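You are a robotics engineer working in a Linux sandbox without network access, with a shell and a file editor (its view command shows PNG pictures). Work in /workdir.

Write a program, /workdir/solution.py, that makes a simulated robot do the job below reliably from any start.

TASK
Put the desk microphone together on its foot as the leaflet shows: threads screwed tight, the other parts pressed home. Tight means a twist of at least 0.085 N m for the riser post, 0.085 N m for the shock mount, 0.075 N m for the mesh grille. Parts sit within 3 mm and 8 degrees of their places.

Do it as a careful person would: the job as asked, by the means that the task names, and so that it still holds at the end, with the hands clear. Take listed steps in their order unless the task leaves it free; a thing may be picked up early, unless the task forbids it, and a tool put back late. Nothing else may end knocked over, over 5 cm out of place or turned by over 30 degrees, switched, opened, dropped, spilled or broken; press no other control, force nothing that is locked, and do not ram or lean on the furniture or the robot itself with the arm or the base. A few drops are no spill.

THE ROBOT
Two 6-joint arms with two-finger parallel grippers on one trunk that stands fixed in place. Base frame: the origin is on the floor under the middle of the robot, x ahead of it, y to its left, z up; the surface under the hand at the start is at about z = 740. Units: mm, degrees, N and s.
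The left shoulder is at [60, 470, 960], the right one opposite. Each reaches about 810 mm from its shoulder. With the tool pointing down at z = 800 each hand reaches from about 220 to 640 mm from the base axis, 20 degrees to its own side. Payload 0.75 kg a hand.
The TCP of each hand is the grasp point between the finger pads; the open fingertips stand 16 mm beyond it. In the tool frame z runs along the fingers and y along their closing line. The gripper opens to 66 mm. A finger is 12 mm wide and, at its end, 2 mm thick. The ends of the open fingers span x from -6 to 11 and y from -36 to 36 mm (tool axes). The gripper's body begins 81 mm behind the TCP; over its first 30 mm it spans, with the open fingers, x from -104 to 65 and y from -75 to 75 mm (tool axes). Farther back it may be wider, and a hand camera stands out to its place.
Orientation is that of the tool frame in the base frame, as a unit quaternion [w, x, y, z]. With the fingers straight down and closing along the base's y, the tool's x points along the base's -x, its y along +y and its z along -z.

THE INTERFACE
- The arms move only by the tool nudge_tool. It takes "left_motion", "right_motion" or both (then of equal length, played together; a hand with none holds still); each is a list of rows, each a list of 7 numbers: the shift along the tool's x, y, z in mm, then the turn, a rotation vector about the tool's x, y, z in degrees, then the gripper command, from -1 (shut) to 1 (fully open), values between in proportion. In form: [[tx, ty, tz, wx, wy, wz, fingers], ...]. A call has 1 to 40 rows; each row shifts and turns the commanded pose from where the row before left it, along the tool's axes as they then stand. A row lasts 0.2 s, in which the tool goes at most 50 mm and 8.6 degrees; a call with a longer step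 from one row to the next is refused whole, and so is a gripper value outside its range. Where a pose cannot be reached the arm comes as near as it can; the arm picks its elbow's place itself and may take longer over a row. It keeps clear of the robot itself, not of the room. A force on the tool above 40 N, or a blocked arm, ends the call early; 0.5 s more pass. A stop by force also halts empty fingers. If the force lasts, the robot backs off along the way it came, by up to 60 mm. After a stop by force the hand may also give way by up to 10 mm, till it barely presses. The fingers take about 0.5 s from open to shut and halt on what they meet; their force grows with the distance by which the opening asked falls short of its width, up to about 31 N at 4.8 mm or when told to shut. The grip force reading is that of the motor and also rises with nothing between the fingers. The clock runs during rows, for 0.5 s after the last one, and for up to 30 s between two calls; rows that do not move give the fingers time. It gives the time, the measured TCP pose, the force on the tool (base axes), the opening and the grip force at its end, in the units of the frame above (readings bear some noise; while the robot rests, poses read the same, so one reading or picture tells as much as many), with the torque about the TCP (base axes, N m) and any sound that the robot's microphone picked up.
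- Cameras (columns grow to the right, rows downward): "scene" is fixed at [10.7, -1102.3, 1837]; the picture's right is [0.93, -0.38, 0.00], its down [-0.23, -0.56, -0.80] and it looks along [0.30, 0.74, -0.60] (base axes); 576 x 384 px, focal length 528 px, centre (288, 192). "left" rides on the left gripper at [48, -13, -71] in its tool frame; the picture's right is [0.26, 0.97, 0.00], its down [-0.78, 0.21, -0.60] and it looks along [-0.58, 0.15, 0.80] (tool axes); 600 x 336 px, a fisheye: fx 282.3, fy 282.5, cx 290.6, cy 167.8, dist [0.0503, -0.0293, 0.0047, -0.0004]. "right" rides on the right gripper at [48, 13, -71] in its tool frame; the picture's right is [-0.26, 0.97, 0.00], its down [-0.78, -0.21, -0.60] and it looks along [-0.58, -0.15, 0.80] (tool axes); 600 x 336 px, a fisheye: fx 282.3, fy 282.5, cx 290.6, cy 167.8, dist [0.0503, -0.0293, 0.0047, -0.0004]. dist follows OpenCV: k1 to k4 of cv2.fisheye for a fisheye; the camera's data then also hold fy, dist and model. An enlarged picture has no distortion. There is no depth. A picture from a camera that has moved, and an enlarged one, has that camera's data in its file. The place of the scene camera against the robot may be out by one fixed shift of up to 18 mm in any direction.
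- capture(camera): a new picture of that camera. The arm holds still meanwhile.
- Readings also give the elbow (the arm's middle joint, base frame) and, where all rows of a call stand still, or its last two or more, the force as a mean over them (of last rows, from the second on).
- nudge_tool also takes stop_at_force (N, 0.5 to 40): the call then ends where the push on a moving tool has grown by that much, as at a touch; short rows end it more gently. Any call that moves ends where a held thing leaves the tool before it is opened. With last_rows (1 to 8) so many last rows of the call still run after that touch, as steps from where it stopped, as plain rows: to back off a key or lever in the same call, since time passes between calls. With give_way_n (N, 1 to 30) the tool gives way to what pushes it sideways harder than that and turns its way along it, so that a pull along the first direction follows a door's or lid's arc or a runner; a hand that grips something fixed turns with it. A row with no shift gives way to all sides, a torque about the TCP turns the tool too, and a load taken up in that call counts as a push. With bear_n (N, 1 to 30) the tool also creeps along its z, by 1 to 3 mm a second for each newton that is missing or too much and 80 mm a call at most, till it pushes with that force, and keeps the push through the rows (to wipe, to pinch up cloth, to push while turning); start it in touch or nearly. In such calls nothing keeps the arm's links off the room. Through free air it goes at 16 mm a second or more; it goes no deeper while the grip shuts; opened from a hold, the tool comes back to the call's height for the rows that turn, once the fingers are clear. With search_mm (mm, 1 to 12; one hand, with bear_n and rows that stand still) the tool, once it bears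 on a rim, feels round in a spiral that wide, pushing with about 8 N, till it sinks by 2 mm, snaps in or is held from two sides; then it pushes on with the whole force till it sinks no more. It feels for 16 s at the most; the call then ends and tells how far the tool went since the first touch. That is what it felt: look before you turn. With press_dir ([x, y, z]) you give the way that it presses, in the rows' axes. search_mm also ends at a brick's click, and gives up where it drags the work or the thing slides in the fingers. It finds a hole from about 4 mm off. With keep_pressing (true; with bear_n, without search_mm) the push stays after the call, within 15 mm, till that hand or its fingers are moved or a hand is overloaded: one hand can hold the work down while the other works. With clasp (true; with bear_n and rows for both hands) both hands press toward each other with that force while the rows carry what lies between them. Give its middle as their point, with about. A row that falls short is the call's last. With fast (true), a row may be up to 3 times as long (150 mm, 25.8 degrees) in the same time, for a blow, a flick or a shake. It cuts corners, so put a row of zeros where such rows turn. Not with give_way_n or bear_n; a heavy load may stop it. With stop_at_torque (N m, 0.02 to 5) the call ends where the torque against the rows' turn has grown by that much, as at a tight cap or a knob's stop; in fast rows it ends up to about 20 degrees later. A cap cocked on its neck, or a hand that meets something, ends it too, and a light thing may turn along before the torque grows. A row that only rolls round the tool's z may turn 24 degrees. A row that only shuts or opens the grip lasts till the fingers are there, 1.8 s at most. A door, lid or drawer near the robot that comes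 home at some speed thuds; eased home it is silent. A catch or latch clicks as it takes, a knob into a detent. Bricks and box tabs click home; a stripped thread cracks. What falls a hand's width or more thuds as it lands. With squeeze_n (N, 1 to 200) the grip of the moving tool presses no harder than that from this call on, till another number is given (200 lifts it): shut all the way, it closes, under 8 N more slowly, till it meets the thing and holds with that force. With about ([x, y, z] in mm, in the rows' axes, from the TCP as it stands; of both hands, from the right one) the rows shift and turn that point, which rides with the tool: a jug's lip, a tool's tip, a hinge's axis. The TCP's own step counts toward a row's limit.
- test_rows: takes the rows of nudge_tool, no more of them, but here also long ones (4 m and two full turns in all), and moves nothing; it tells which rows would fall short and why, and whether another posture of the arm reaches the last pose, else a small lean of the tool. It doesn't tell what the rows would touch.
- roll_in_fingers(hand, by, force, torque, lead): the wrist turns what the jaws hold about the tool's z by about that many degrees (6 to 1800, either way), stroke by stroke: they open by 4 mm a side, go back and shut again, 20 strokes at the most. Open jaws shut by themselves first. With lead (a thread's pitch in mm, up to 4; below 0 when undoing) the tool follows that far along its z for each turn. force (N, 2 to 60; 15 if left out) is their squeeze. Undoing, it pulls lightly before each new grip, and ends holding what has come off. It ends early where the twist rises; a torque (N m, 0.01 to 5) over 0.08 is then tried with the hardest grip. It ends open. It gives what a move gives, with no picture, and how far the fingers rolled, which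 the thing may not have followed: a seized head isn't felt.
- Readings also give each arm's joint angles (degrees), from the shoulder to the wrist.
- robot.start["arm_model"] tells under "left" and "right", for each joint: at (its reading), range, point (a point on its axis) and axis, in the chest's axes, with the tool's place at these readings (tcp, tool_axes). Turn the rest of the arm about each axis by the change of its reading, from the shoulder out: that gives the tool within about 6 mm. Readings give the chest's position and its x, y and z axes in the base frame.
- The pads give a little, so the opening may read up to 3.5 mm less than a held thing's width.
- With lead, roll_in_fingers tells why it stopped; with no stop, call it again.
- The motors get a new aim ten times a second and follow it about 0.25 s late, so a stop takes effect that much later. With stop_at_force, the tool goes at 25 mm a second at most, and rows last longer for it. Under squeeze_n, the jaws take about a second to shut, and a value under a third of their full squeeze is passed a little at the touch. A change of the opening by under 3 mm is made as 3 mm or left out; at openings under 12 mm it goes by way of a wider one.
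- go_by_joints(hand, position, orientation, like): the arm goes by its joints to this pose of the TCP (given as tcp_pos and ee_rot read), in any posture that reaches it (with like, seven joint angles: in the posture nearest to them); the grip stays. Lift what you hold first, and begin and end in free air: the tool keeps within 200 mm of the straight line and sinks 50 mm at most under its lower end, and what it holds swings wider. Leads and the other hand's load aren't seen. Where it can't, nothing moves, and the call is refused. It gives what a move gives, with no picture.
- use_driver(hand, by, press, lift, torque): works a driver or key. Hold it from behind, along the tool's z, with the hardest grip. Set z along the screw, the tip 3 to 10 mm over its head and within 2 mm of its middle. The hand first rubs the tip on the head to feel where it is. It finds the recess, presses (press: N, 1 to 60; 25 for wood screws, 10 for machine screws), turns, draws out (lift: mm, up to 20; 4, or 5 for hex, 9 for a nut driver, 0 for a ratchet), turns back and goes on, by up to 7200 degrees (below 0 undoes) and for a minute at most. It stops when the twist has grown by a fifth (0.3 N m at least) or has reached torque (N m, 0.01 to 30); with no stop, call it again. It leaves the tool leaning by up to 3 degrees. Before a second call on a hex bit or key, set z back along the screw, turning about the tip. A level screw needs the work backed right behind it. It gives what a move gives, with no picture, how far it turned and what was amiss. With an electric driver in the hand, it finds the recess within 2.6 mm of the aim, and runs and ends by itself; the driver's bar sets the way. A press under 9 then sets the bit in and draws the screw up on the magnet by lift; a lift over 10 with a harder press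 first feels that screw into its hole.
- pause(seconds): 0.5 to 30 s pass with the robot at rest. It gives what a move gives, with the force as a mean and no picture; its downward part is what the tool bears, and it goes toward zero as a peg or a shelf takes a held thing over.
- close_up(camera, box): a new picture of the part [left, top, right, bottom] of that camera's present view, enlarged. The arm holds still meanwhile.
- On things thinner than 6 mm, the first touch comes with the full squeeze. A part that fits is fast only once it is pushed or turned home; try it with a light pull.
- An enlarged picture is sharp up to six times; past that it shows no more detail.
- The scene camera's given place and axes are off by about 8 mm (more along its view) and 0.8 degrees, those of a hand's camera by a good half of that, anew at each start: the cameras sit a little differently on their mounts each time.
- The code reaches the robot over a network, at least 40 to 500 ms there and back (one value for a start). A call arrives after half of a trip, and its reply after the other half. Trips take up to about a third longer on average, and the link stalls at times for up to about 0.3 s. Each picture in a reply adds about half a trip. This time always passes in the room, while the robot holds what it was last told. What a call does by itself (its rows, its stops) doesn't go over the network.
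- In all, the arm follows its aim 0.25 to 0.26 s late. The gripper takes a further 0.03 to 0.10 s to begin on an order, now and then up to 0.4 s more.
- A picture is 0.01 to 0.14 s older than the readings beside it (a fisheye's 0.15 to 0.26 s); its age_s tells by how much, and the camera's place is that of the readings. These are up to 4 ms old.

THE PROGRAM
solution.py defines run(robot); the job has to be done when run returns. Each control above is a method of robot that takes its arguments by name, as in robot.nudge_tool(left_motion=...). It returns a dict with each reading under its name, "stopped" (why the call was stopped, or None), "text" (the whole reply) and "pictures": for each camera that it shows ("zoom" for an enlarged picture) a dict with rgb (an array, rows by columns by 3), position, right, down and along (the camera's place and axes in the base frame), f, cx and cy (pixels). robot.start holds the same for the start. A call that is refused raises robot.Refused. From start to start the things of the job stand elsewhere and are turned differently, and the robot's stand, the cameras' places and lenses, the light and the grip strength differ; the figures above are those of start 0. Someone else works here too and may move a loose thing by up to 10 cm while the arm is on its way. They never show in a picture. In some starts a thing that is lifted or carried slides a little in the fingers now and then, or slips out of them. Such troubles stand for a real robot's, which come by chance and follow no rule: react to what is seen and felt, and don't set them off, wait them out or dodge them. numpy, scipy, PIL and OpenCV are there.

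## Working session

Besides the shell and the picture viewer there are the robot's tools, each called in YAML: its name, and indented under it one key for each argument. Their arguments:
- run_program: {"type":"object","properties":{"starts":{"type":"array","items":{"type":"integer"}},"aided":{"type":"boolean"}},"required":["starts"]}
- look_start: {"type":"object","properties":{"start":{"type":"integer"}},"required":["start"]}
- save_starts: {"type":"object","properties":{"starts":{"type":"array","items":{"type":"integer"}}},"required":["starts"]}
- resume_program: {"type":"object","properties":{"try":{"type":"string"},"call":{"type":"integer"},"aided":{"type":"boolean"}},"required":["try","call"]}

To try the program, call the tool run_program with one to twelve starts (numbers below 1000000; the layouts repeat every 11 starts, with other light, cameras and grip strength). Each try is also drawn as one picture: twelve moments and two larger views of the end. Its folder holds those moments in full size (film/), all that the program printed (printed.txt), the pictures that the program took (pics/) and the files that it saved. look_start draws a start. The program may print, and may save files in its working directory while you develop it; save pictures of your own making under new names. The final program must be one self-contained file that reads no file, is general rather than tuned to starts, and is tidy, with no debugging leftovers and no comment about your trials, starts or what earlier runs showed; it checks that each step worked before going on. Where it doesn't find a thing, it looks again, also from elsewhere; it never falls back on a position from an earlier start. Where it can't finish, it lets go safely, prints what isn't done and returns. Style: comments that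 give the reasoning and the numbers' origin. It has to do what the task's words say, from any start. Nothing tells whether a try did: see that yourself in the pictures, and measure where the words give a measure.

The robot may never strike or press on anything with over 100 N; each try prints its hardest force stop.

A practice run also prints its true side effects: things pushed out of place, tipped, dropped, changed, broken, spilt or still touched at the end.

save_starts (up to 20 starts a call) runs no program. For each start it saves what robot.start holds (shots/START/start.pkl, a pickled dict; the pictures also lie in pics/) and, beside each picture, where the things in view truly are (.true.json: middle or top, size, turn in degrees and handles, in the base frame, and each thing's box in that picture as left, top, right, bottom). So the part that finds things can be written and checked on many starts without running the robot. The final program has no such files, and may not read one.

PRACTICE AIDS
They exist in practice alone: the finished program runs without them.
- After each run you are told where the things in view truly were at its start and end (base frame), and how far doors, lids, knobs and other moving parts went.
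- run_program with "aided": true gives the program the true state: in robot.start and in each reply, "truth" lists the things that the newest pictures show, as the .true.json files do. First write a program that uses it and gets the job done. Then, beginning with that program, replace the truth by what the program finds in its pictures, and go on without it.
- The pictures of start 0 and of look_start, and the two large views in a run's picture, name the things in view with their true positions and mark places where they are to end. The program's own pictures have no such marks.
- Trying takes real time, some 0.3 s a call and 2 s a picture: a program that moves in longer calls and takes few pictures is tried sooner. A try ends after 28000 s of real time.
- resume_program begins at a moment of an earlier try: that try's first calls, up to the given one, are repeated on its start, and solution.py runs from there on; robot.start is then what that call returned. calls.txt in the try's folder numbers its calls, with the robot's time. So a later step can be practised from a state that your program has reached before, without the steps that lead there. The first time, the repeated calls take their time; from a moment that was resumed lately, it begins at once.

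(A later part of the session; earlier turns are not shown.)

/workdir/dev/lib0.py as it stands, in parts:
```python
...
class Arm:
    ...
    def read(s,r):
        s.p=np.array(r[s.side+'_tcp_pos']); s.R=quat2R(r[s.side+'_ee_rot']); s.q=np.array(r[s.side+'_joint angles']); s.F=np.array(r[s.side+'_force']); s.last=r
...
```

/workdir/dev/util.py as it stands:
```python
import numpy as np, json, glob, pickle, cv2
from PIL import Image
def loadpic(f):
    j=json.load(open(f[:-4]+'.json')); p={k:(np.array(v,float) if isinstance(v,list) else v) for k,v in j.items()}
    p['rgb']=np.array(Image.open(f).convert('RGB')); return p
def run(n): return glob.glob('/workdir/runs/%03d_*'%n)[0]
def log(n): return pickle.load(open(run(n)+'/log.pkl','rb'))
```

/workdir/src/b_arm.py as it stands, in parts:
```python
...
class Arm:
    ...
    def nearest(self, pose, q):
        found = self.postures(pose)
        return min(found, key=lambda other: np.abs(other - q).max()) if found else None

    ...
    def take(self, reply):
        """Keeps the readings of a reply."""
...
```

run_program:
  starts: [3,1,9]
  aided: true

```text
start 3: the program ran to its end; ended at 184 s after 134 calls; force stops 0; side effects: guest foot is still touched; picture: runs/007_start3/film.png
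truly, at the start (base frame, mm): stand foot middle [426.0, 118.0, 764.0], turned -172.0 degrees; riser post middle [512.0, 345.0, 758.0], turned -1.0 degrees; shock mount middle [397.0, 320.0, 767.0], turned 151.0 degrees; microphone body middle [619.0, 302.0, 767.0], turned 151.0 degrees; microphone capsule middle [503.0, 244.0, 763.0], turned 85.0 degrees; mesh grille middle [334.0, 19.0, 760.0], turned -156.0 degrees; foam windscreen middle [505.0, -43.0, 778.0], turned 19.0 degrees; pop filter middle [591.0, 7.0, 765.0], turned -1.0 degrees; beige project board middle [515.0, 126.0, 750.0], turned -91.0 degrees
truly, at the end (base frame, mm): stand foot middle [299.0, 147.0, 756.0], turned 134.0 degrees; riser post middle [512.0, 347.0, 758.0], turned 88.0 degrees; shock mount middle [397.0, 320.0, 767.0], turned 151.0 degrees; microphone body middle [621.0, 305.0, 767.0], turned 54.0 degrees; microphone capsule middle [503.0, 244.0, 763.0], turned 85.0 degrees; mesh grille middle [334.0, 19.0, 760.0], turned -156.0 degrees; foam windscreen middle [505.0, -43.0, 778.0], turned 19.0 degrees; pop filter middle [591.0, 7.0, 765.0], turned -1.0 degrees; beige project board middle [515.0, 126.0, 750.0], turned -91.0 degrees
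rough [528. 132. 748.] 0.0
left 8 8 [502.96 117.46 748.47] -1.517567123382832 4.4997124671936035
right 8 8 [520.94 120.83 748.08] -1.3538696797532694 3.448486328125
board [510.22 127.91 748.  ] -0.32122613072456835 {'name': 'beige project board', 'centre': [515.0, 126.0, 750.0], 'size': [500.0, 250.0, 21.0], 'yaw': -91.0, 'tilt': 0, 'foot_top_z': [740.0, 761.0]}
[-1.2   0.1  -0.38  2.24  3.04  0.17] [ 0.    1.13 -0.47] [ 4.28 -0.37 -7.83]
[ 1.03  0.06  0.02 -1.64 -0.81 -0.17] [-0.   -1.13 -0.08] [ 2.99 -0.12 -0.64]
move [ 0.01 -0.6   0.45] settle [0.22 0.17 0.46] 2 down [-0.56  1.43 -2.77] [-0.1   0.15  0.14  0.2  -0.03 -0.04]
move [0.53 0.82 0.01] settle [-0.24  0.81  0.53] 7 down [-0.93  1.27  0.36] [-0.08 -0.16  0.01  0.14  0.08  0.02]
move [ 0.8  -1.31  1.37] settle [-0.98 -0.3  -0.56] 7 down [-1.35  0.44 -0.36] [ 0.11 -0.01  0.13  0.12 -0.08 -0.11]
move [ 1.38  0.5  -0.1 ] settle [0.39 0.31 0.01] 4 down [ 1.27 -0.21  0.96] [-0.03  0.06 -0.1  -0.19  0.26  0.02]
move [ 0.73 -1.6  -0.21] settle [-0.09  0.62  2.01] 7 down [-0.24  1.88 -3.53] [-0.29  0.03 -0.03  0.11  0.05 -0.01]
move [-1.94  0.38 -0.4 ] settle [ 0.34 -0.33 -0.37] 2 down [ 0.18 -0.41  0.9 ] [-0.01 -0.01  0.01 -0.03  0.04 -0.04]
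move [ 0.5  -1.26  0.  ] settle [-0.32 -0.08  0.51] 2 down [ 0.2   1.22 -1.09] [-0.09  0.11 -0.04  0.1  -0.07 -0.12]
move [-0.03  0.92 -0.37] settle [-0.46 -0.72  0.83] 7 down [-0.18  1.45 -0.25] [-0.05  0.02  0.04 -0.09 -0.09  0.29]
[ 0.41  0.16 -0.  ]
[-0.05  0.42  0.06]
w 9.2 [ 8.87 -9.38 -1.03]
3 [-1.14  2.3   0.05] [-1.85  1.38 -7.21] 9.2
6 [-1.88  3.35  0.62] [ 0.53 -0.6  -8.15] 9.2
10 [-3.3   5.23  1.77] [-5.   4.9 -9.1] 9.2
20 [-3.81  8.06  2.89] [ -0.13   0.57 -17.45] 9.2
30 [-7.23  6.55  7.05] [  0.33   0.22 -19.51] 9.2
Traceback (most recent call last):
  File "solution.py", line 639, in run
    L.move((g+[0,0,38],R),step=10,free=False,rest=3); print(L.pose[0]-g,L.force,L.width); L.look(g,80)
    ~~~~~~^^^^^^^^^^^^^^^^^^^^^^^^^^^^^^^^^^^^^^^^^^
  File "solution.py", line 279, in move
    return self.follow(path, **options)
           ~~~~~~~~~~~^^^^^^^^^^^^^^^^^
  File "solution.py", line 255, in follow
    reply = self.send(aims + aims[-1:] * rest)
  File "solution.py", line 234, in send
    raise Trouble(f"the {self.side} arm was stopped: {reply['stopped']}")
<run_path>.Trouble: the left arm was stopped: stopped in row 15 (left hand): the arm was blocked; the commanded pose is now the measured one

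start 1: the program ran to its end; ended at 202 s after 146 calls; force stops 0; side effects: guest foot is still touched; picture: runs/007_start1/film.png
truly, at the start (base frame, mm): stand foot middle [479.0, 67.0, 764.0], turned 168.0 degrees; riser post middle [643.0, 329.0, 755.0], turned 89.0 degrees; shock mount middle [445.0, 281.0, 767.0], turned 42.0 degrees; microphone body middle [634.0, 201.0, 767.0], turned -167.0 degrees; microphone capsule middle [564.0, -105.0, 763.0], turned -12.0 degrees; mesh grille middle [367.0, -90.0, 760.0], turned 87.0 degrees; foam windscreen middle [535.0, -195.0, 775.0], turned -104.0 degrees; pop filter middle [643.0, -48.0, 765.0], turned 0.0 degrees; beige project board middle [565.0, 70.0, 750.0], turned -90.0 degrees
truly, at the end (base frame, mm): stand foot middle [294.0, 134.0, 756.0], turned 123.0 degrees; riser post middle [642.0, 329.0, 755.0], turned 111.0 degrees; shock mount middle [445.0, 281.0, 767.0], turned 42.0 degrees; microphone body middle [632.0, 201.0, 767.0], turned -170.0 degrees; microphone capsule middle [564.0, -105.0, 763.0], turned -12.0 degrees; mesh grille middle [367.0, -90.0, 760.0], turned 87.0 degrees; foam windscreen middle [535.0, -195.0, 775.0], turned -104.0 degrees; pop filter middle [643.0, -48.0, 765.0], turned 0.0 degrees; beige project board middle [565.0, 70.0, 750.0], turned -90.0 degrees
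rough [564.  68. 748.] 0.0
left 8 8 [571.72  66.56 747.4 ] -0.19088006810610866 3.5282371044158936
right 8 6 [540.7   95.82 748.49] 2.086142329328646 3.7274045944213867
board [567.9   66.65 748.  ] -0.7289605027775963 {'name': 'beige project board', 'centre': [565.0, 70.0, 750.0], 'size': [500.0, 250.0, 21.0], 'yaw': -90.0, 'tilt': 0, 'foot_top_z': [740.0, 761.0]}
[ 0.54  0.18 -0.21  0.69 -2.02 -0.23] [0.   4.88 0.6 ] [0.75 0.32 0.06]
[-2.82 -0.04 -0.57  7.13  1.24  0.86] [ 0.   -4.88 -0.49] [0.41 0.11 4.51]
move [ 1.66 -0.35  1.07] settle [-0.34  1.55 -0.34] 7 down [0.72 0.13 0.13] [-0.06  0.23 -0.4   0.21  0.42 -0.36]
move [ 1.73 -0.38 -1.39] settle [3.37 0.19 2.7 ] 7 down [-1.85  0.01 -0.41] [-0.03 -0.26  0.11  0.15 -0.14 -0.16]
move [-0.29  1.3   0.83] settle [-0.5   1.81 -3.12] 7 down [1.08 0.85 3.07] [-0.18 -0.32  0.28  0.21 -0.12  0.02]
move [-0.44 -0.67  0.92] settle [-1.75 -0.57 -0.43] 7 down [-0.44 -2.62  1.18] [ 0.21 -0.06 -0.07  0.3   0.19  0.05]
move [ 2.2   1.22 -0.37] settle [-0.22  0.18  0.15] 2 down [-1.85 -0.43 -0.82] [ 0.07 -0.19  0.39  0.29 -0.12 -0.02]
move [-1.04  2.   -2.01] settle [ 0.59 -2.14  4.69] 7 down [-0.84 -1.13  0.03] [ 0.11 -0.32  0.03  0.26  0.11  0.11]
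move [ 1.5   1.26 -0.07] settle [-1.58 -0.55 -0.47] 7 down [-1.82  0.63 -0.  ] [ 0.36 -0.41  0.49  0.15 -0.32  0.15]
move [ 2.19  0.13 -1.81] settle [-0.41  0.04 -2.71] 7 down [-0.46  0.61  1.15] [ 0.1  -0.37  0.29  0.21 -0.24  0.3 ]
[-0.25  0.05 -0.35]
[ 0.04  0.34 -0.18]
w 9.2 [-2.47  1.75 -4.19]
3 [-0.28 -0.12  0.58] [ 5.55 -6.66 -3.32] 9.2
6 [-1.2   0.47  0.45] [ 16.06 -16.64  -3.39] 9.2
10 [-1.11  3.79  1.14] [-4.89  3.81 -6.78] 9.2
20 [-2.56  7.29  2.91] [  5.79  -5.26 -15.32] 9.2
30 [-2.93  8.21  7.44] [ -0.99   1.45 -16.72] 9.2
Traceback (most recent call last):
  File "solution.py", line 639, in run
    L.move((g+[0,0,38],R),step=10,free=False,rest=3); print(L.pose[0]-g,L.force,L.width); L.look(g,80)
    ~~~~~~^^^^^^^^^^^^^^^^^^^^^^^^^^^^^^^^^^^^^^^^^^
  File "solution.py", line 279, in move
    return self.follow(path, **options)
           ~~~~~~~~~~~^^^^^^^^^^^^^^^^^
  File "solution.py", line 255, in follow
    reply = self.send(aims + aims[-1:] * rest)
  File "solution.py", line 234, in send
    raise Trouble(f"the {self.side} arm was stopped: {reply['stopped']}")
<run_path>.Trouble: the left arm was stopped: stopped in row 21 (left hand): the arm was blocked; the commanded pose is now the measured one

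start 9: the program ran to its end; ended at 154 s after 120 calls; force stops 0; side effects: none; picture: runs/007_start9/film.png
truly, at the start (base frame, mm): stand foot middle [493.0, -50.0, 764.0], turned 180.0 degrees; riser post middle [481.0, 56.0, 758.0], turned -172.0 degrees; shock mount middle [564.0, 189.0, 767.0], turned -93.0 degrees; microphone body middle [680.0, 183.0, 767.0], turned 101.0 degrees; microphone capsule middle [482.0, 233.0, 755.0], turned -156.0 degrees; mesh grille middle [490.0, -182.0, 768.0], turned 83.0 degrees; foam windscreen middle [491.0, -292.0, 776.0], turned 162.0 degrees; pop filter middle [643.0, -148.0, 765.0], turned 0.0 degrees; beige project board middle [565.0, -30.0, 750.0], turned -90.0 degrees
truly, at the end (base frame, mm): stand foot middle [493.0, -50.0, 764.0], turned 180.0 degrees; riser post middle [481.0, 56.0, 758.0], turned -172.0 degrees; shock mount middle [564.0, 189.0, 767.0], turned -93.0 degrees; microphone body middle [680.0, 183.0, 767.0], turned 101.0 degrees; microphone capsule middle [482.0, 233.0, 755.0], turned -156.0 degrees; mesh grille middle [490.0, -182.0, 768.0], turned 83.0 degrees; foam windscreen middle [491.0, -292.0, 776.0], turned 162.0 degrees; pop filter middle [643.0, -148.0, 765.0], turned 0.0 degrees; beige project board middle [565.0, -30.0, 750.0], turned -90.0 degrees
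rough [576. -12. 748.] 0.0
left 8 8 [571.12 -15.94 747.66] 1.1200493631391455 3.607919216156006
right 8 8 [554.63 -20.98 747.6 ] 0.5575575781840938 4.098726272583008
board [560.18 -27.18 748.  ] -0.1550573274862188 {'name': 'beige project board', 'centre': [565.0, -30.0, 750.0], 'size': [500.0, 250.0, 21.0], 'yaw': -90.0, 'tilt': 0, 'foot_top_z': [740.0, 761.0]}
[ 1.28 -0.07  0.4  -4.21  0.59  1.01] [0.   0.01 0.34] [0.91 0.77 1.37]
[-0.71 -0.11  0.21  2.46  1.21  2.86] [ 0.   -0.01  0.4 ] [-0.32 -2.38 -0.37]
move [-0.35 -0.87 -0.01] settle [-0.16  0.43 -0.61] 2 down [0.61 0.78 0.19] [-0.09  0.11 -0.09  0.17  0.12 -0.09]
move [-0.23  1.02  0.24] settle [-0.66 -1.68  2.15] 7 down [-0.23  1.79  0.64] [-0.06 -0.36  0.07  0.13  0.04 -0.19]
move [-0.15 -0.16 -0.82] settle [-0.15 -0.16 -0.82] 1 down [-0.32  0.53 -0.56] [-0.06 -0.23  0.36  0.2  -0.31  0.07]
move [-0.33 -0.91  0.54] settle [ 0.07  0.35 -0.24] 6 down [ 0.96 -0.57  0.41] [-0.01  0.05 -0.07 -0.11  0.18  0.29]
move [-0.49 -0.8  -0.9 ] settle [ 0.18  0.04 -0.63] 2 down [2.46 1.97 3.97] [-0.27 -0.2  -0.04 -0.04  0.1   0.35]
move [-2.24 -0.87  0.08] settle [-0.36  0.87 -0.24] 7 down [ 2.47 -0.33  0.84] [-0.22  0.03 -0.13 -0.   -0.01  0.28]
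move [-1.46 -2.11  0.26] settle [-1.48 -0.64  0.05] 7 down [-0.73 -1.24  0.62] [ 0.26  0.12 -0.27  0.21  0.06 -0.06]
move [1.11 1.82 0.32] settle [ 0.21  0.69 -0.18] 7 down [ 0.77  0.91 -0.76] [-0.23  0.1  -0.2   0.24  0.19 -0.32]
Traceback (most recent call last):
  File "solution.py", line 632, in run
    L.grip(30); L.move((f+[0,0,60],TOOL_DOWN)); print(L.settle((f+[0,0,60],TOOL_DOWN))); L.look(f,60)
                ~~~~~~^^^^^^^^^^^^^^^^^^^^^^^^
  File "solution.py", line 278, in move
    raise Trouble(f"the {self.side} arm can't go straight to {goal[0].round()}")
<run_path>.Trouble: the left arm can't go straight to [493. -50. 845.]
```

```bash
cd /workdir; for d in runs/007*; do echo $d; cat $d/printed.txt | cut -c1-220; done
```

```text
runs/007_start1
rough [564.  68. 748.] 0.0
left 8 8 [571.72  66.56 747.4 ] -0.19088006810610866 3.5282371044158936
right 8 6 [540.7   95.82 748.49] 2.086142329328646 3.7274045944213867
board [567.9   66.65 748.  ] -0.7289605027775963 {'name': 'beige project board', 'centre': [565.0, 70.0, 750.0], 'size': [500.0, 250.0, 21.0], 'yaw': -90.0, 'tilt': 0, 'foot_top_z': [740.0, 761.0]}
[ 0.54  0.18 -0.21  0.69 -2.02 -0.23] [0.   4.88 0.6 ] [0.75 0.32 0.06]
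[-2.82 -0.04 -0.57  7.13  1.24  0.86] [ 0.   -4.88 -0.49] [0.41 0.11 4.51]
move [ 1.66 -0.35  1.07] settle [-0.34  1.55 -0.34] 7 down [0.72 0.13 0.13] [-0.06  0.23 -0.4   0.21  0.42 -0.36]
move [ 1.73 -0.38 -1.39] settle [3.37 0.19 2.7 ] 7 down [-1.85  0.01 -0.41] [-0.03 -0.26  0.11  0.15 -0.14 -0.16]
move [-0.29  1.3   0.83] settle [-0.5   1.81 -3.12] 7 down [1.08 0.85 3.07] [-0.18 -0.32  0.28  0.21 -0.12  0.02]
move [-0.44 -0.67  0.92] settle [-1.75 -0.57 -0.43] 7 down [-0.44 -2.62  1.18] [ 0.21 -0.06 -0.07  0.3   0.19  0.05]
move [ 2.2   1.22 -0.37] settle [-0.22  0.18  0.15] 2 down [-1.85 -0.43 -0.82] [ 0.07 -0.19  0.39  0.29 -0.12 -0.02]
move [-1.04  2.   -2.01] settle [ 0.59 -2.14  4.69] 7 down [-0.84 -1.13  0.03] [ 0.11 -0.32  0.03  0.26  0.11  0.11]
move [ 1.5   1.26 -0.07] settle [-1.58 -0.55 -0.47] 7 down [-1.82  0.63 -0.  ] [ 0.36 -0.41  0.49  0.15 -0.32  0.15]
move [ 2.19  0.13 -1.81] settle [-0.41  0.04 -2.71] 7 down [-0.46  0.61  1.15] [ 0.1  -0.37  0.29  0.21 -0.24  0.3 ]
[-0.25  0.05 -0.35]
[ 0.04  0.34 -0.18]
w 9.2 [-2.47  1.75 -4.19]
3 [-0.28 -0.12  0.58] [ 5.55 -6.66 -3.32] 9.2
6 [-1.2   0.47  0.45] [ 16.06 -16.64  -3.39] 9.2
10 [-1.11  3.79  1.14] [-4.89  3.81 -6.78] 9.2
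20 [-2.56  7.29  2.91] [  5.79  -5.26 -15.32] 9.2
30 [-2.93  8.21  7.44] [ -0.99   1.45 -16.72] 9.2
Traceback (most recent call last):
  File "solution.py", line 639, in run
    L.move((g+[0,0,38],R),step=10,free=False,rest=3); print(L.pose[0]-g,L.force,L.width); L.look(g,80)
    ~~~~~~^^^^^^^^^^^^^^^^^^^^^^^^^^^^^^^^^^^^^^^^^^
  File "solution.py", line 279, in move
    return self.follow(path, **options)
           ~~~~~~~~~~~^^^^^^^^^^^^^^^^^
  File "solution.py", line 255, in follow
    reply = self.send(aims + aims[-1:] * rest)
  File "solution.py", line 234, in send
    raise Trouble(f"the {self.side} arm was stopped: {reply['stopped']}")
<run_path>.Trouble: the left arm was stopped: stopped in row 21 (left hand): the arm was blocked; the commanded pose is now the measured one
runs/007_start3
rough [528. 132. 748.] 0.0
left 8 8 [502.96 117.46 748.47] -1.517567123382832 4.4997124671936035
right 8 8 [520.94 120.83 748.08] -1.3538696797532694 3.448486328125
board [510.22 127.91 748.  ] -0.32122613072456835 {'name': 'beige project board', 'centre': [515.0, 126.0, 750.0], 'size': [500.0, 250.0, 21.0], 'yaw': -91.0, 'tilt': 0, 'foot_top_z': [740.0, 761.0]}
[-1.2   0.1  -0.38  2.24  3.04  0.17] [ 0.    1.13 -0.47] [ 4.28 -0.37 -7.83]
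[ 1.03  0.06  0.02 -1.64 -0.81 -0.17] [-0.   -1.13 -0.08] [ 2.99 -0.12 -0.64]
move [ 0.01 -0.6   0.45] settle [0.22 0.17 0.46] 2 down [-0.56  1.43 -2.77] [-0.1   0.15  0.14  0.2  -0.03 -0.04]
move [0.53 0.82 0.01] settle [-0.24  0.81  0.53] 7 down [-0.93  1.27  0.36] [-0.08 -0.16  0.01  0.14  0.08  0.02]
move [ 0.8  -1.31  1.37] settle [-0.98 -0.3  -0.56] 7 down [-1.35  0.44 -0.36] [ 0.11 -0.01  0.13  0.12 -0.08 -0.11]
move [ 1.38  0.5  -0.1 ] settle [0.39 0.31 0.01] 4 down [ 1.27 -0.21  0.96] [-0.03  0.06 -0.1  -0.19  0.26  0.02]
move [ 0.73 -1.6  -0.21] settle [-0.09  0.62  2.01] 7 down [-0.24  1.88 -3.53] [-0.29  0.03 -0.03  0.11  0.05 -0.01]
move [-1.94  0.38 -0.4 ] settle [ 0.34 -0.33 -0.37] 2 down [ 0.18 -0.41  0.9 ] [-0.01 -0.01  0.01 -0.03  0.04 -0.04]
move [ 0.5  -1.26  0.  ] settle [-0.32 -0.08  0.51] 2 down [ 0.2   1.22 -1.09] [-0.09  0.11 -0.04  0.1  -0.07 -0.12]
move [-0.03  0.92 -0.37] settle [-0.46 -0.72  0.83] 7 down [-0.18  1.45 -0.25] [-0.05  0.02  0.04 -0.09 -0.09  0.29]
[ 0.41  0.16 -0.  ]
[-0.05  0.42  0.06]
w 9.2 [ 8.87 -9.38 -1.03]
3 [-1.14  2.3   0.05] [-1.85  1.38 -7.21] 9.2
6 [-1.88  3.35  0.62] [ 0.53 -0.6  -8.15] 9.2
10 [-3.3   5.23  1.77] [-5.   4.9 -9.1] 9.2
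20 [-3.81  8.06  2.89] [ -0.13   0.57 -17.45] 9.2
30 [-7.23  6.55  7.05] [  0.33   0.22 -19.51] 9.2
Traceback (most recent call last):
  File "solution.py", line 639, in run
    L.move((g+[0,0,38],R),step=10,free=False,rest=3); print(L.pose[0]-g,L.force,L.width); L.look(g,80)
    ~~~~~~^^^^^^^^^^^^^^^^^^^^^^^^^^^^^^^^^^^^^^^^^^
  File "solution.py", line 279, in move
    return self.follow(path, **options)
           ~~~~~~~~~~~^^^^^^^^^^^^^^^^^
  File "solution.py", line 255, in follow
    reply = self.send(aims + aims[-1:] * rest)
  File "solution.py", line 234, in send
    raise Trouble(f"the {self.side} arm was stopped: {reply['stopped']}")
<run_path>.Trouble: the left arm was stopped: stopped in row 15 (left hand): the arm was blocked; the commanded pose is now the measured one
runs/007_start9
rough [576. -12. 748.] 0.0
left 8 8 [571.12 -15.94 747.66] 1.1200493631391455 3.607919216156006
right 8 8 [554.63 -20.98 747.6 ] 0.5575575781840938 4.098726272583008
board [560.18 -27.18 748.  ] -0.1550573274862188 {'name': 'beige project board', 'centre': [565.0, -30.0, 750.0], 'size': [500.0, 250.0, 21.0], 'yaw': -90.0, 'tilt': 0, 'foot_top_z': [740.0, 761.0]}
[ 1.28 -0.07  0.4  -4.21  0.59  1.01] [0.   0.01 0.34] [0.91 0.77 1.37]
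[-0.71 -0.11  0.21  2.46  1.21  2.86] [ 0.   -0.01  0.4 ] [-0.32 -2.38 -0.37]
move [-0.35 -0.87 -0.01] settle [-0.16  0.43 -0.61] 2 down [0.61 0.78 0.19] [-0.09  0.11 -0.09  0.17  0.12 -0.09]
move [-0.23  1.02  0.24] settle [-0.66 -1.68  2.15] 7 down [-0.23  1.79  0.64] [-0.06 -0.36  0.07  0.13  0.04 -0.19]
move [-0.15 -0.16 -0.82] settle [-0.15 -0.16 -0.82] 1 down [-0.32  0.53 -0.56] [-0.06 -0.23  0.36  0.2  -0.31  0.07]
move [-0.33 -0.91  0.54] settle [ 0.07  0.35 -0.24] 6 down [ 0.96 -0.57  0.41] [-0.01  0.05 -0.07 -0.11  0.18  0.29]
move [-0.49 -0.8  -0.9 ] settle [ 0.18  0.04 -0.63] 2 down [2.46 1.97 3.97] [-0.27 -0.2  -0.04 -0.04  0.1   0.35]
move [-2.24 -0.87  0.08] settle [-0.36  0.87 -0.24] 7 down [ 2.47 -0.33  0.84] [-0.22  0.03 -0.13 -0.   -0.01  0.28]
move [-1.46 -2.11  0.26] settle [-1.48 -0.64  0.05] 7 down [-0.73 -1.24  0.62] [ 0.26  0.12 -0.27  0.21  0.06 -0.06]
move [1.11 1.82 0.32] settle [ 0.21  0.69 -0.18] 7 down [ 0.77  0.91 -0.76] [-0.23  0.1  -0.2   0.24  0.19 -0.32]
Traceback (most recent call last):
  File "solution.py", line 632, in run
    L.grip(30); L.move((f+[0,0,60],TOOL_DOWN)); print(L.settle((f+[0,0,60],TOOL_DOWN))); L.look(f,60)
                ~~~~~~^^^^^^^^^^^^^^^^^^^^^^^^
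  File "solution.py", line 278, in move
    raise Trouble(f"the {self.side} arm can't go straight to {goal[0].round()}")
<run_path>.Trouble: the left arm can't go straight to [493. -50. 845.]
```

```bash
cd /workdir; cat >> dev/util.py <<'E'
def load_src(*names):
    import builtins
    g={}; exec(''.join(open('/workdir/'+n).read() for n in names),g); return g
class Fake:
    def __init__(s,d):
        s.L=pickle.load(open(d+'/log.pkl','rb')); s.start=s.L[0][2]
def aim_track(G,d,side):
    """(call index, name, aim joints, read joints, reply, rows)"""
    r=Fake(d); a=G['Arm'](r,side); aim=None; out=[]
    from scipy.spatial.transform import Rotation as Rot
    for i,(n,kw,rep) in enumerate(r.L):
        if n=='go_by_joints' and kw['hand']==side:
            w,x,y,z=kw['orientation']; aim=(np.array(kw['position']),Rot.from_quat([x,y,z,w]).as_matrix()); rows=0
        elif n=='nudge_tool' and side+'_motion' in kw and aim is not None:
            rows=len(kw[side+'_motion'])
            for row in kw[side+'_motion']: aim=(aim[0]+aim[1]@row[:3],aim[1]@G['turn'](row[3:6]))
        else: continue
        a.take(rep); out.append((i,n,a.nearest(aim,a.q),a.q,rep,rows))
    return out
E
cat > /tmp/a.py <<'E'
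import sys; sys.path.insert(0,'/workdir/dev')
from util import *
G=load_src('src/a_head.py','src/b_arm.py','src/c_board.py'); globals().update(G)
T=aim_track(G,'runs/007_start1','left'); k=[i for i,t in enumerate(T) if t[1]=='go_by_joints'][-1]
f=lambda v:' '.join('%5.2f'%x for x in v[:5])
for p,t in zip(T[k+8:k+42],T[k+9:k+43]): print('%2d'%t[5],'daim',f(t[2]-p[2]),'| dq',f(t[3]-p[3]),'| q-aim',f(t[3]-t[2]))
E
python3 /tmp/a.py
```

```text
10 daim  0.31 -29.87 26.48  0.12  2.36 | dq  0.52 -27.98 26.23  0.04  2.29 | q-aim  0.09  2.02  0.20 -0.10 -0.20
 3 daim -0.53  2.72 -0.92 -0.00  0.00 | dq -0.42  0.53  0.01  0.04  0.03 | q-aim  0.20 -0.18  1.13 -0.06 -0.17
 3 daim  0.59 -2.51 -0.28  0.00  0.00 | dq  0.41  0.00 -0.85  0.12  0.20 | q-aim  0.02  2.33  0.56  0.06  0.02
 3 daim -0.59 -0.05  1.08  0.00  0.00 | dq -0.37 -0.35  0.83  0.06 -0.21 | q-aim  0.25  2.03  0.32  0.12 -0.19
 3 daim  0.46  2.56 -0.92  0.00 -0.00 | dq  0.18  0.77 -0.52 -0.02 -0.02 | q-aim -0.03  0.23  0.72  0.10 -0.21
 3 daim -0.43 -2.92  0.93 -0.00 -0.00 | dq -0.40 -0.81  0.03 -0.01  0.17 | q-aim -0.00  2.35 -0.19  0.09 -0.04
 3 daim  0.69  2.67  0.13  0.00  0.00 | dq  0.76  0.51  0.39 -0.04  0.05 | q-aim  0.06  0.18  0.07  0.05  0.01
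 7 daim -0.73  0.54  1.72 -0.07 -3.62 | dq -0.58  0.55  1.58 -0.08 -3.20 | q-aim  0.21  0.20 -0.06  0.04  0.43
 6 daim -5.04  9.48 -11.19  0.02  1.59 | dq -4.92  9.86 -10.83 -0.15  1.22 | q-aim  0.34  0.57  0.30 -0.13  0.05
 3 daim -0.07 -2.62  0.93 -0.00  0.00 | dq -0.20 -0.74  0.69  0.04 -0.07 | q-aim  0.21  2.46  0.06 -0.08 -0.02
 3 daim  0.47  2.79 -1.01  0.00 -0.00 | dq  0.17  0.90 -0.62  0.05  0.11 | q-aim -0.09  0.56  0.45 -0.03  0.09
 3 daim -0.44 -2.76  0.84  0.00  0.00 | dq -0.15 -0.84  0.24 -0.06  0.03 | q-aim  0.19  2.48 -0.15 -0.10  0.12
 3 daim  0.46  2.80 -0.74 -0.00  0.00 | dq  0.18  0.47  0.05  0.07 -0.01 | q-aim -0.09  0.16  0.63 -0.03  0.11
 3 daim -0.47 -0.03 -0.12  0.00 -0.00 | dq -0.27  0.06 -0.03  0.01 -0.07 | q-aim  0.10  0.25  0.72 -0.02  0.04
 3 daim  0.52 -2.48 -0.03  0.00 -0.00 | dq  0.24 -0.25 -0.46  0.00  0.18 | q-aim -0.17  2.48  0.29 -0.02  0.22
 9 daim -0.11  3.50  2.44  0.05 -3.11 | dq  0.07  1.45  1.92  0.04 -2.92 | q-aim  0.00  0.44 -0.24 -0.03  0.41
 5 daim -4.73  4.53 -0.86  0.01 -4.45 | dq -4.45  4.58 -0.14 -0.13 -4.53 | q-aim  0.28  0.48  0.49 -0.17  0.34
 3 daim  0.45 -2.47  0.00 -0.00  0.00 | dq  0.16 -0.39 -0.08  0.03 -0.26 | q-aim -0.01  2.57  0.41 -0.14  0.08
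 3 daim -0.44  2.53  0.92  0.00 -0.00 | dq -0.19  0.39  0.53 -0.02 -0.10 | q-aim  0.24  0.43  0.02 -0.16 -0.02
 3 daim  0.48 -2.62 -0.85 -0.00 -0.00 | dq  0.21 -0.48 -0.29  0.08 -0.01 | q-aim -0.03  2.56  0.58 -0.09 -0.02
 3 daim -0.47  2.58  0.76  0.00 -0.00 | dq -0.16  0.46  0.34 -0.09 -0.19 | q-aim  0.28  0.44  0.16 -0.17 -0.21
 3 daim  0.44 -2.67 -0.77 -0.00 -0.00 | dq  0.17 -0.56 -0.25  0.20  0.17 | q-aim  0.01  2.56  0.68  0.02 -0.04
 3 daim -0.52  2.67  0.02  0.00  0.00 | dq -0.28  0.37 -0.17 -0.25  0.08 | q-aim  0.26  0.26  0.49 -0.23  0.04
 8 daim  0.13  1.51  1.30  0.19 -1.83 | dq -0.16  1.50  0.92  0.30 -1.76 | q-aim -0.03  0.24  0.10 -0.12  0.11
11 daim  9.91 21.66 -59.01 -0.12 36.48 | dq  9.83 22.17 -58.91  0.07 36.57 | q-aim -0.12  0.75  0.21  0.07  0.20
 3 daim -0.61  0.06 -0.06  0.00  0.00 | dq -0.19  0.33 -0.54 -0.20  0.26 | q-aim  0.30  1.01 -0.27 -0.13  0.45
 7 daim  0.00 -3.66  5.88  0.02 -4.68 | dq -0.19 -1.63  5.83  0.06 -4.73 | q-aim  0.11  3.05 -0.32 -0.10  0.40
 9 daim -2.12 -35.09 63.31 -0.03 -27.44 | dq -2.09 -35.64 62.99  0.01 -27.11 | q-aim  0.13  2.50 -0.63 -0.06  0.74
 2 daim -0.04  0.01  0.38  0.00  0.00 | dq -0.11 -0.30  0.85  0.02 -0.51 | q-aim  0.06  2.19 -0.16 -0.05  0.23
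 3 daim  0.43  2.45 -0.77  0.00 -0.00 | dq  0.20  0.64 -0.13  0.00  0.01 | q-aim -0.17  0.38  0.47 -0.05  0.24
 3 daim -0.49 -2.90  0.02  0.00 -0.00 | dq -0.20 -0.87 -0.21  0.12 -0.08 | q-aim  0.12  2.41  0.24  0.07  0.16
 3 daim  0.02  2.64  0.95  0.00 -0.00 | dq  0.02  0.50  0.68 -0.15 -0.22 | q-aim  0.12  0.27 -0.03 -0.08 -0.06
 3 daim  0.43 -2.67 -0.89 -0.00 -0.00 | dq  0.31 -0.62 -0.69 -0.03  0.34 | q-aim  0.00  2.33  0.17 -0.11  0.28
 3 daim -0.59  2.81  0.87 -0.00  0.00 | dq -0.36  0.85  0.59  0.07 -0.13 | q-aim  0.23  0.37 -0.11 -0.03  0.15
```

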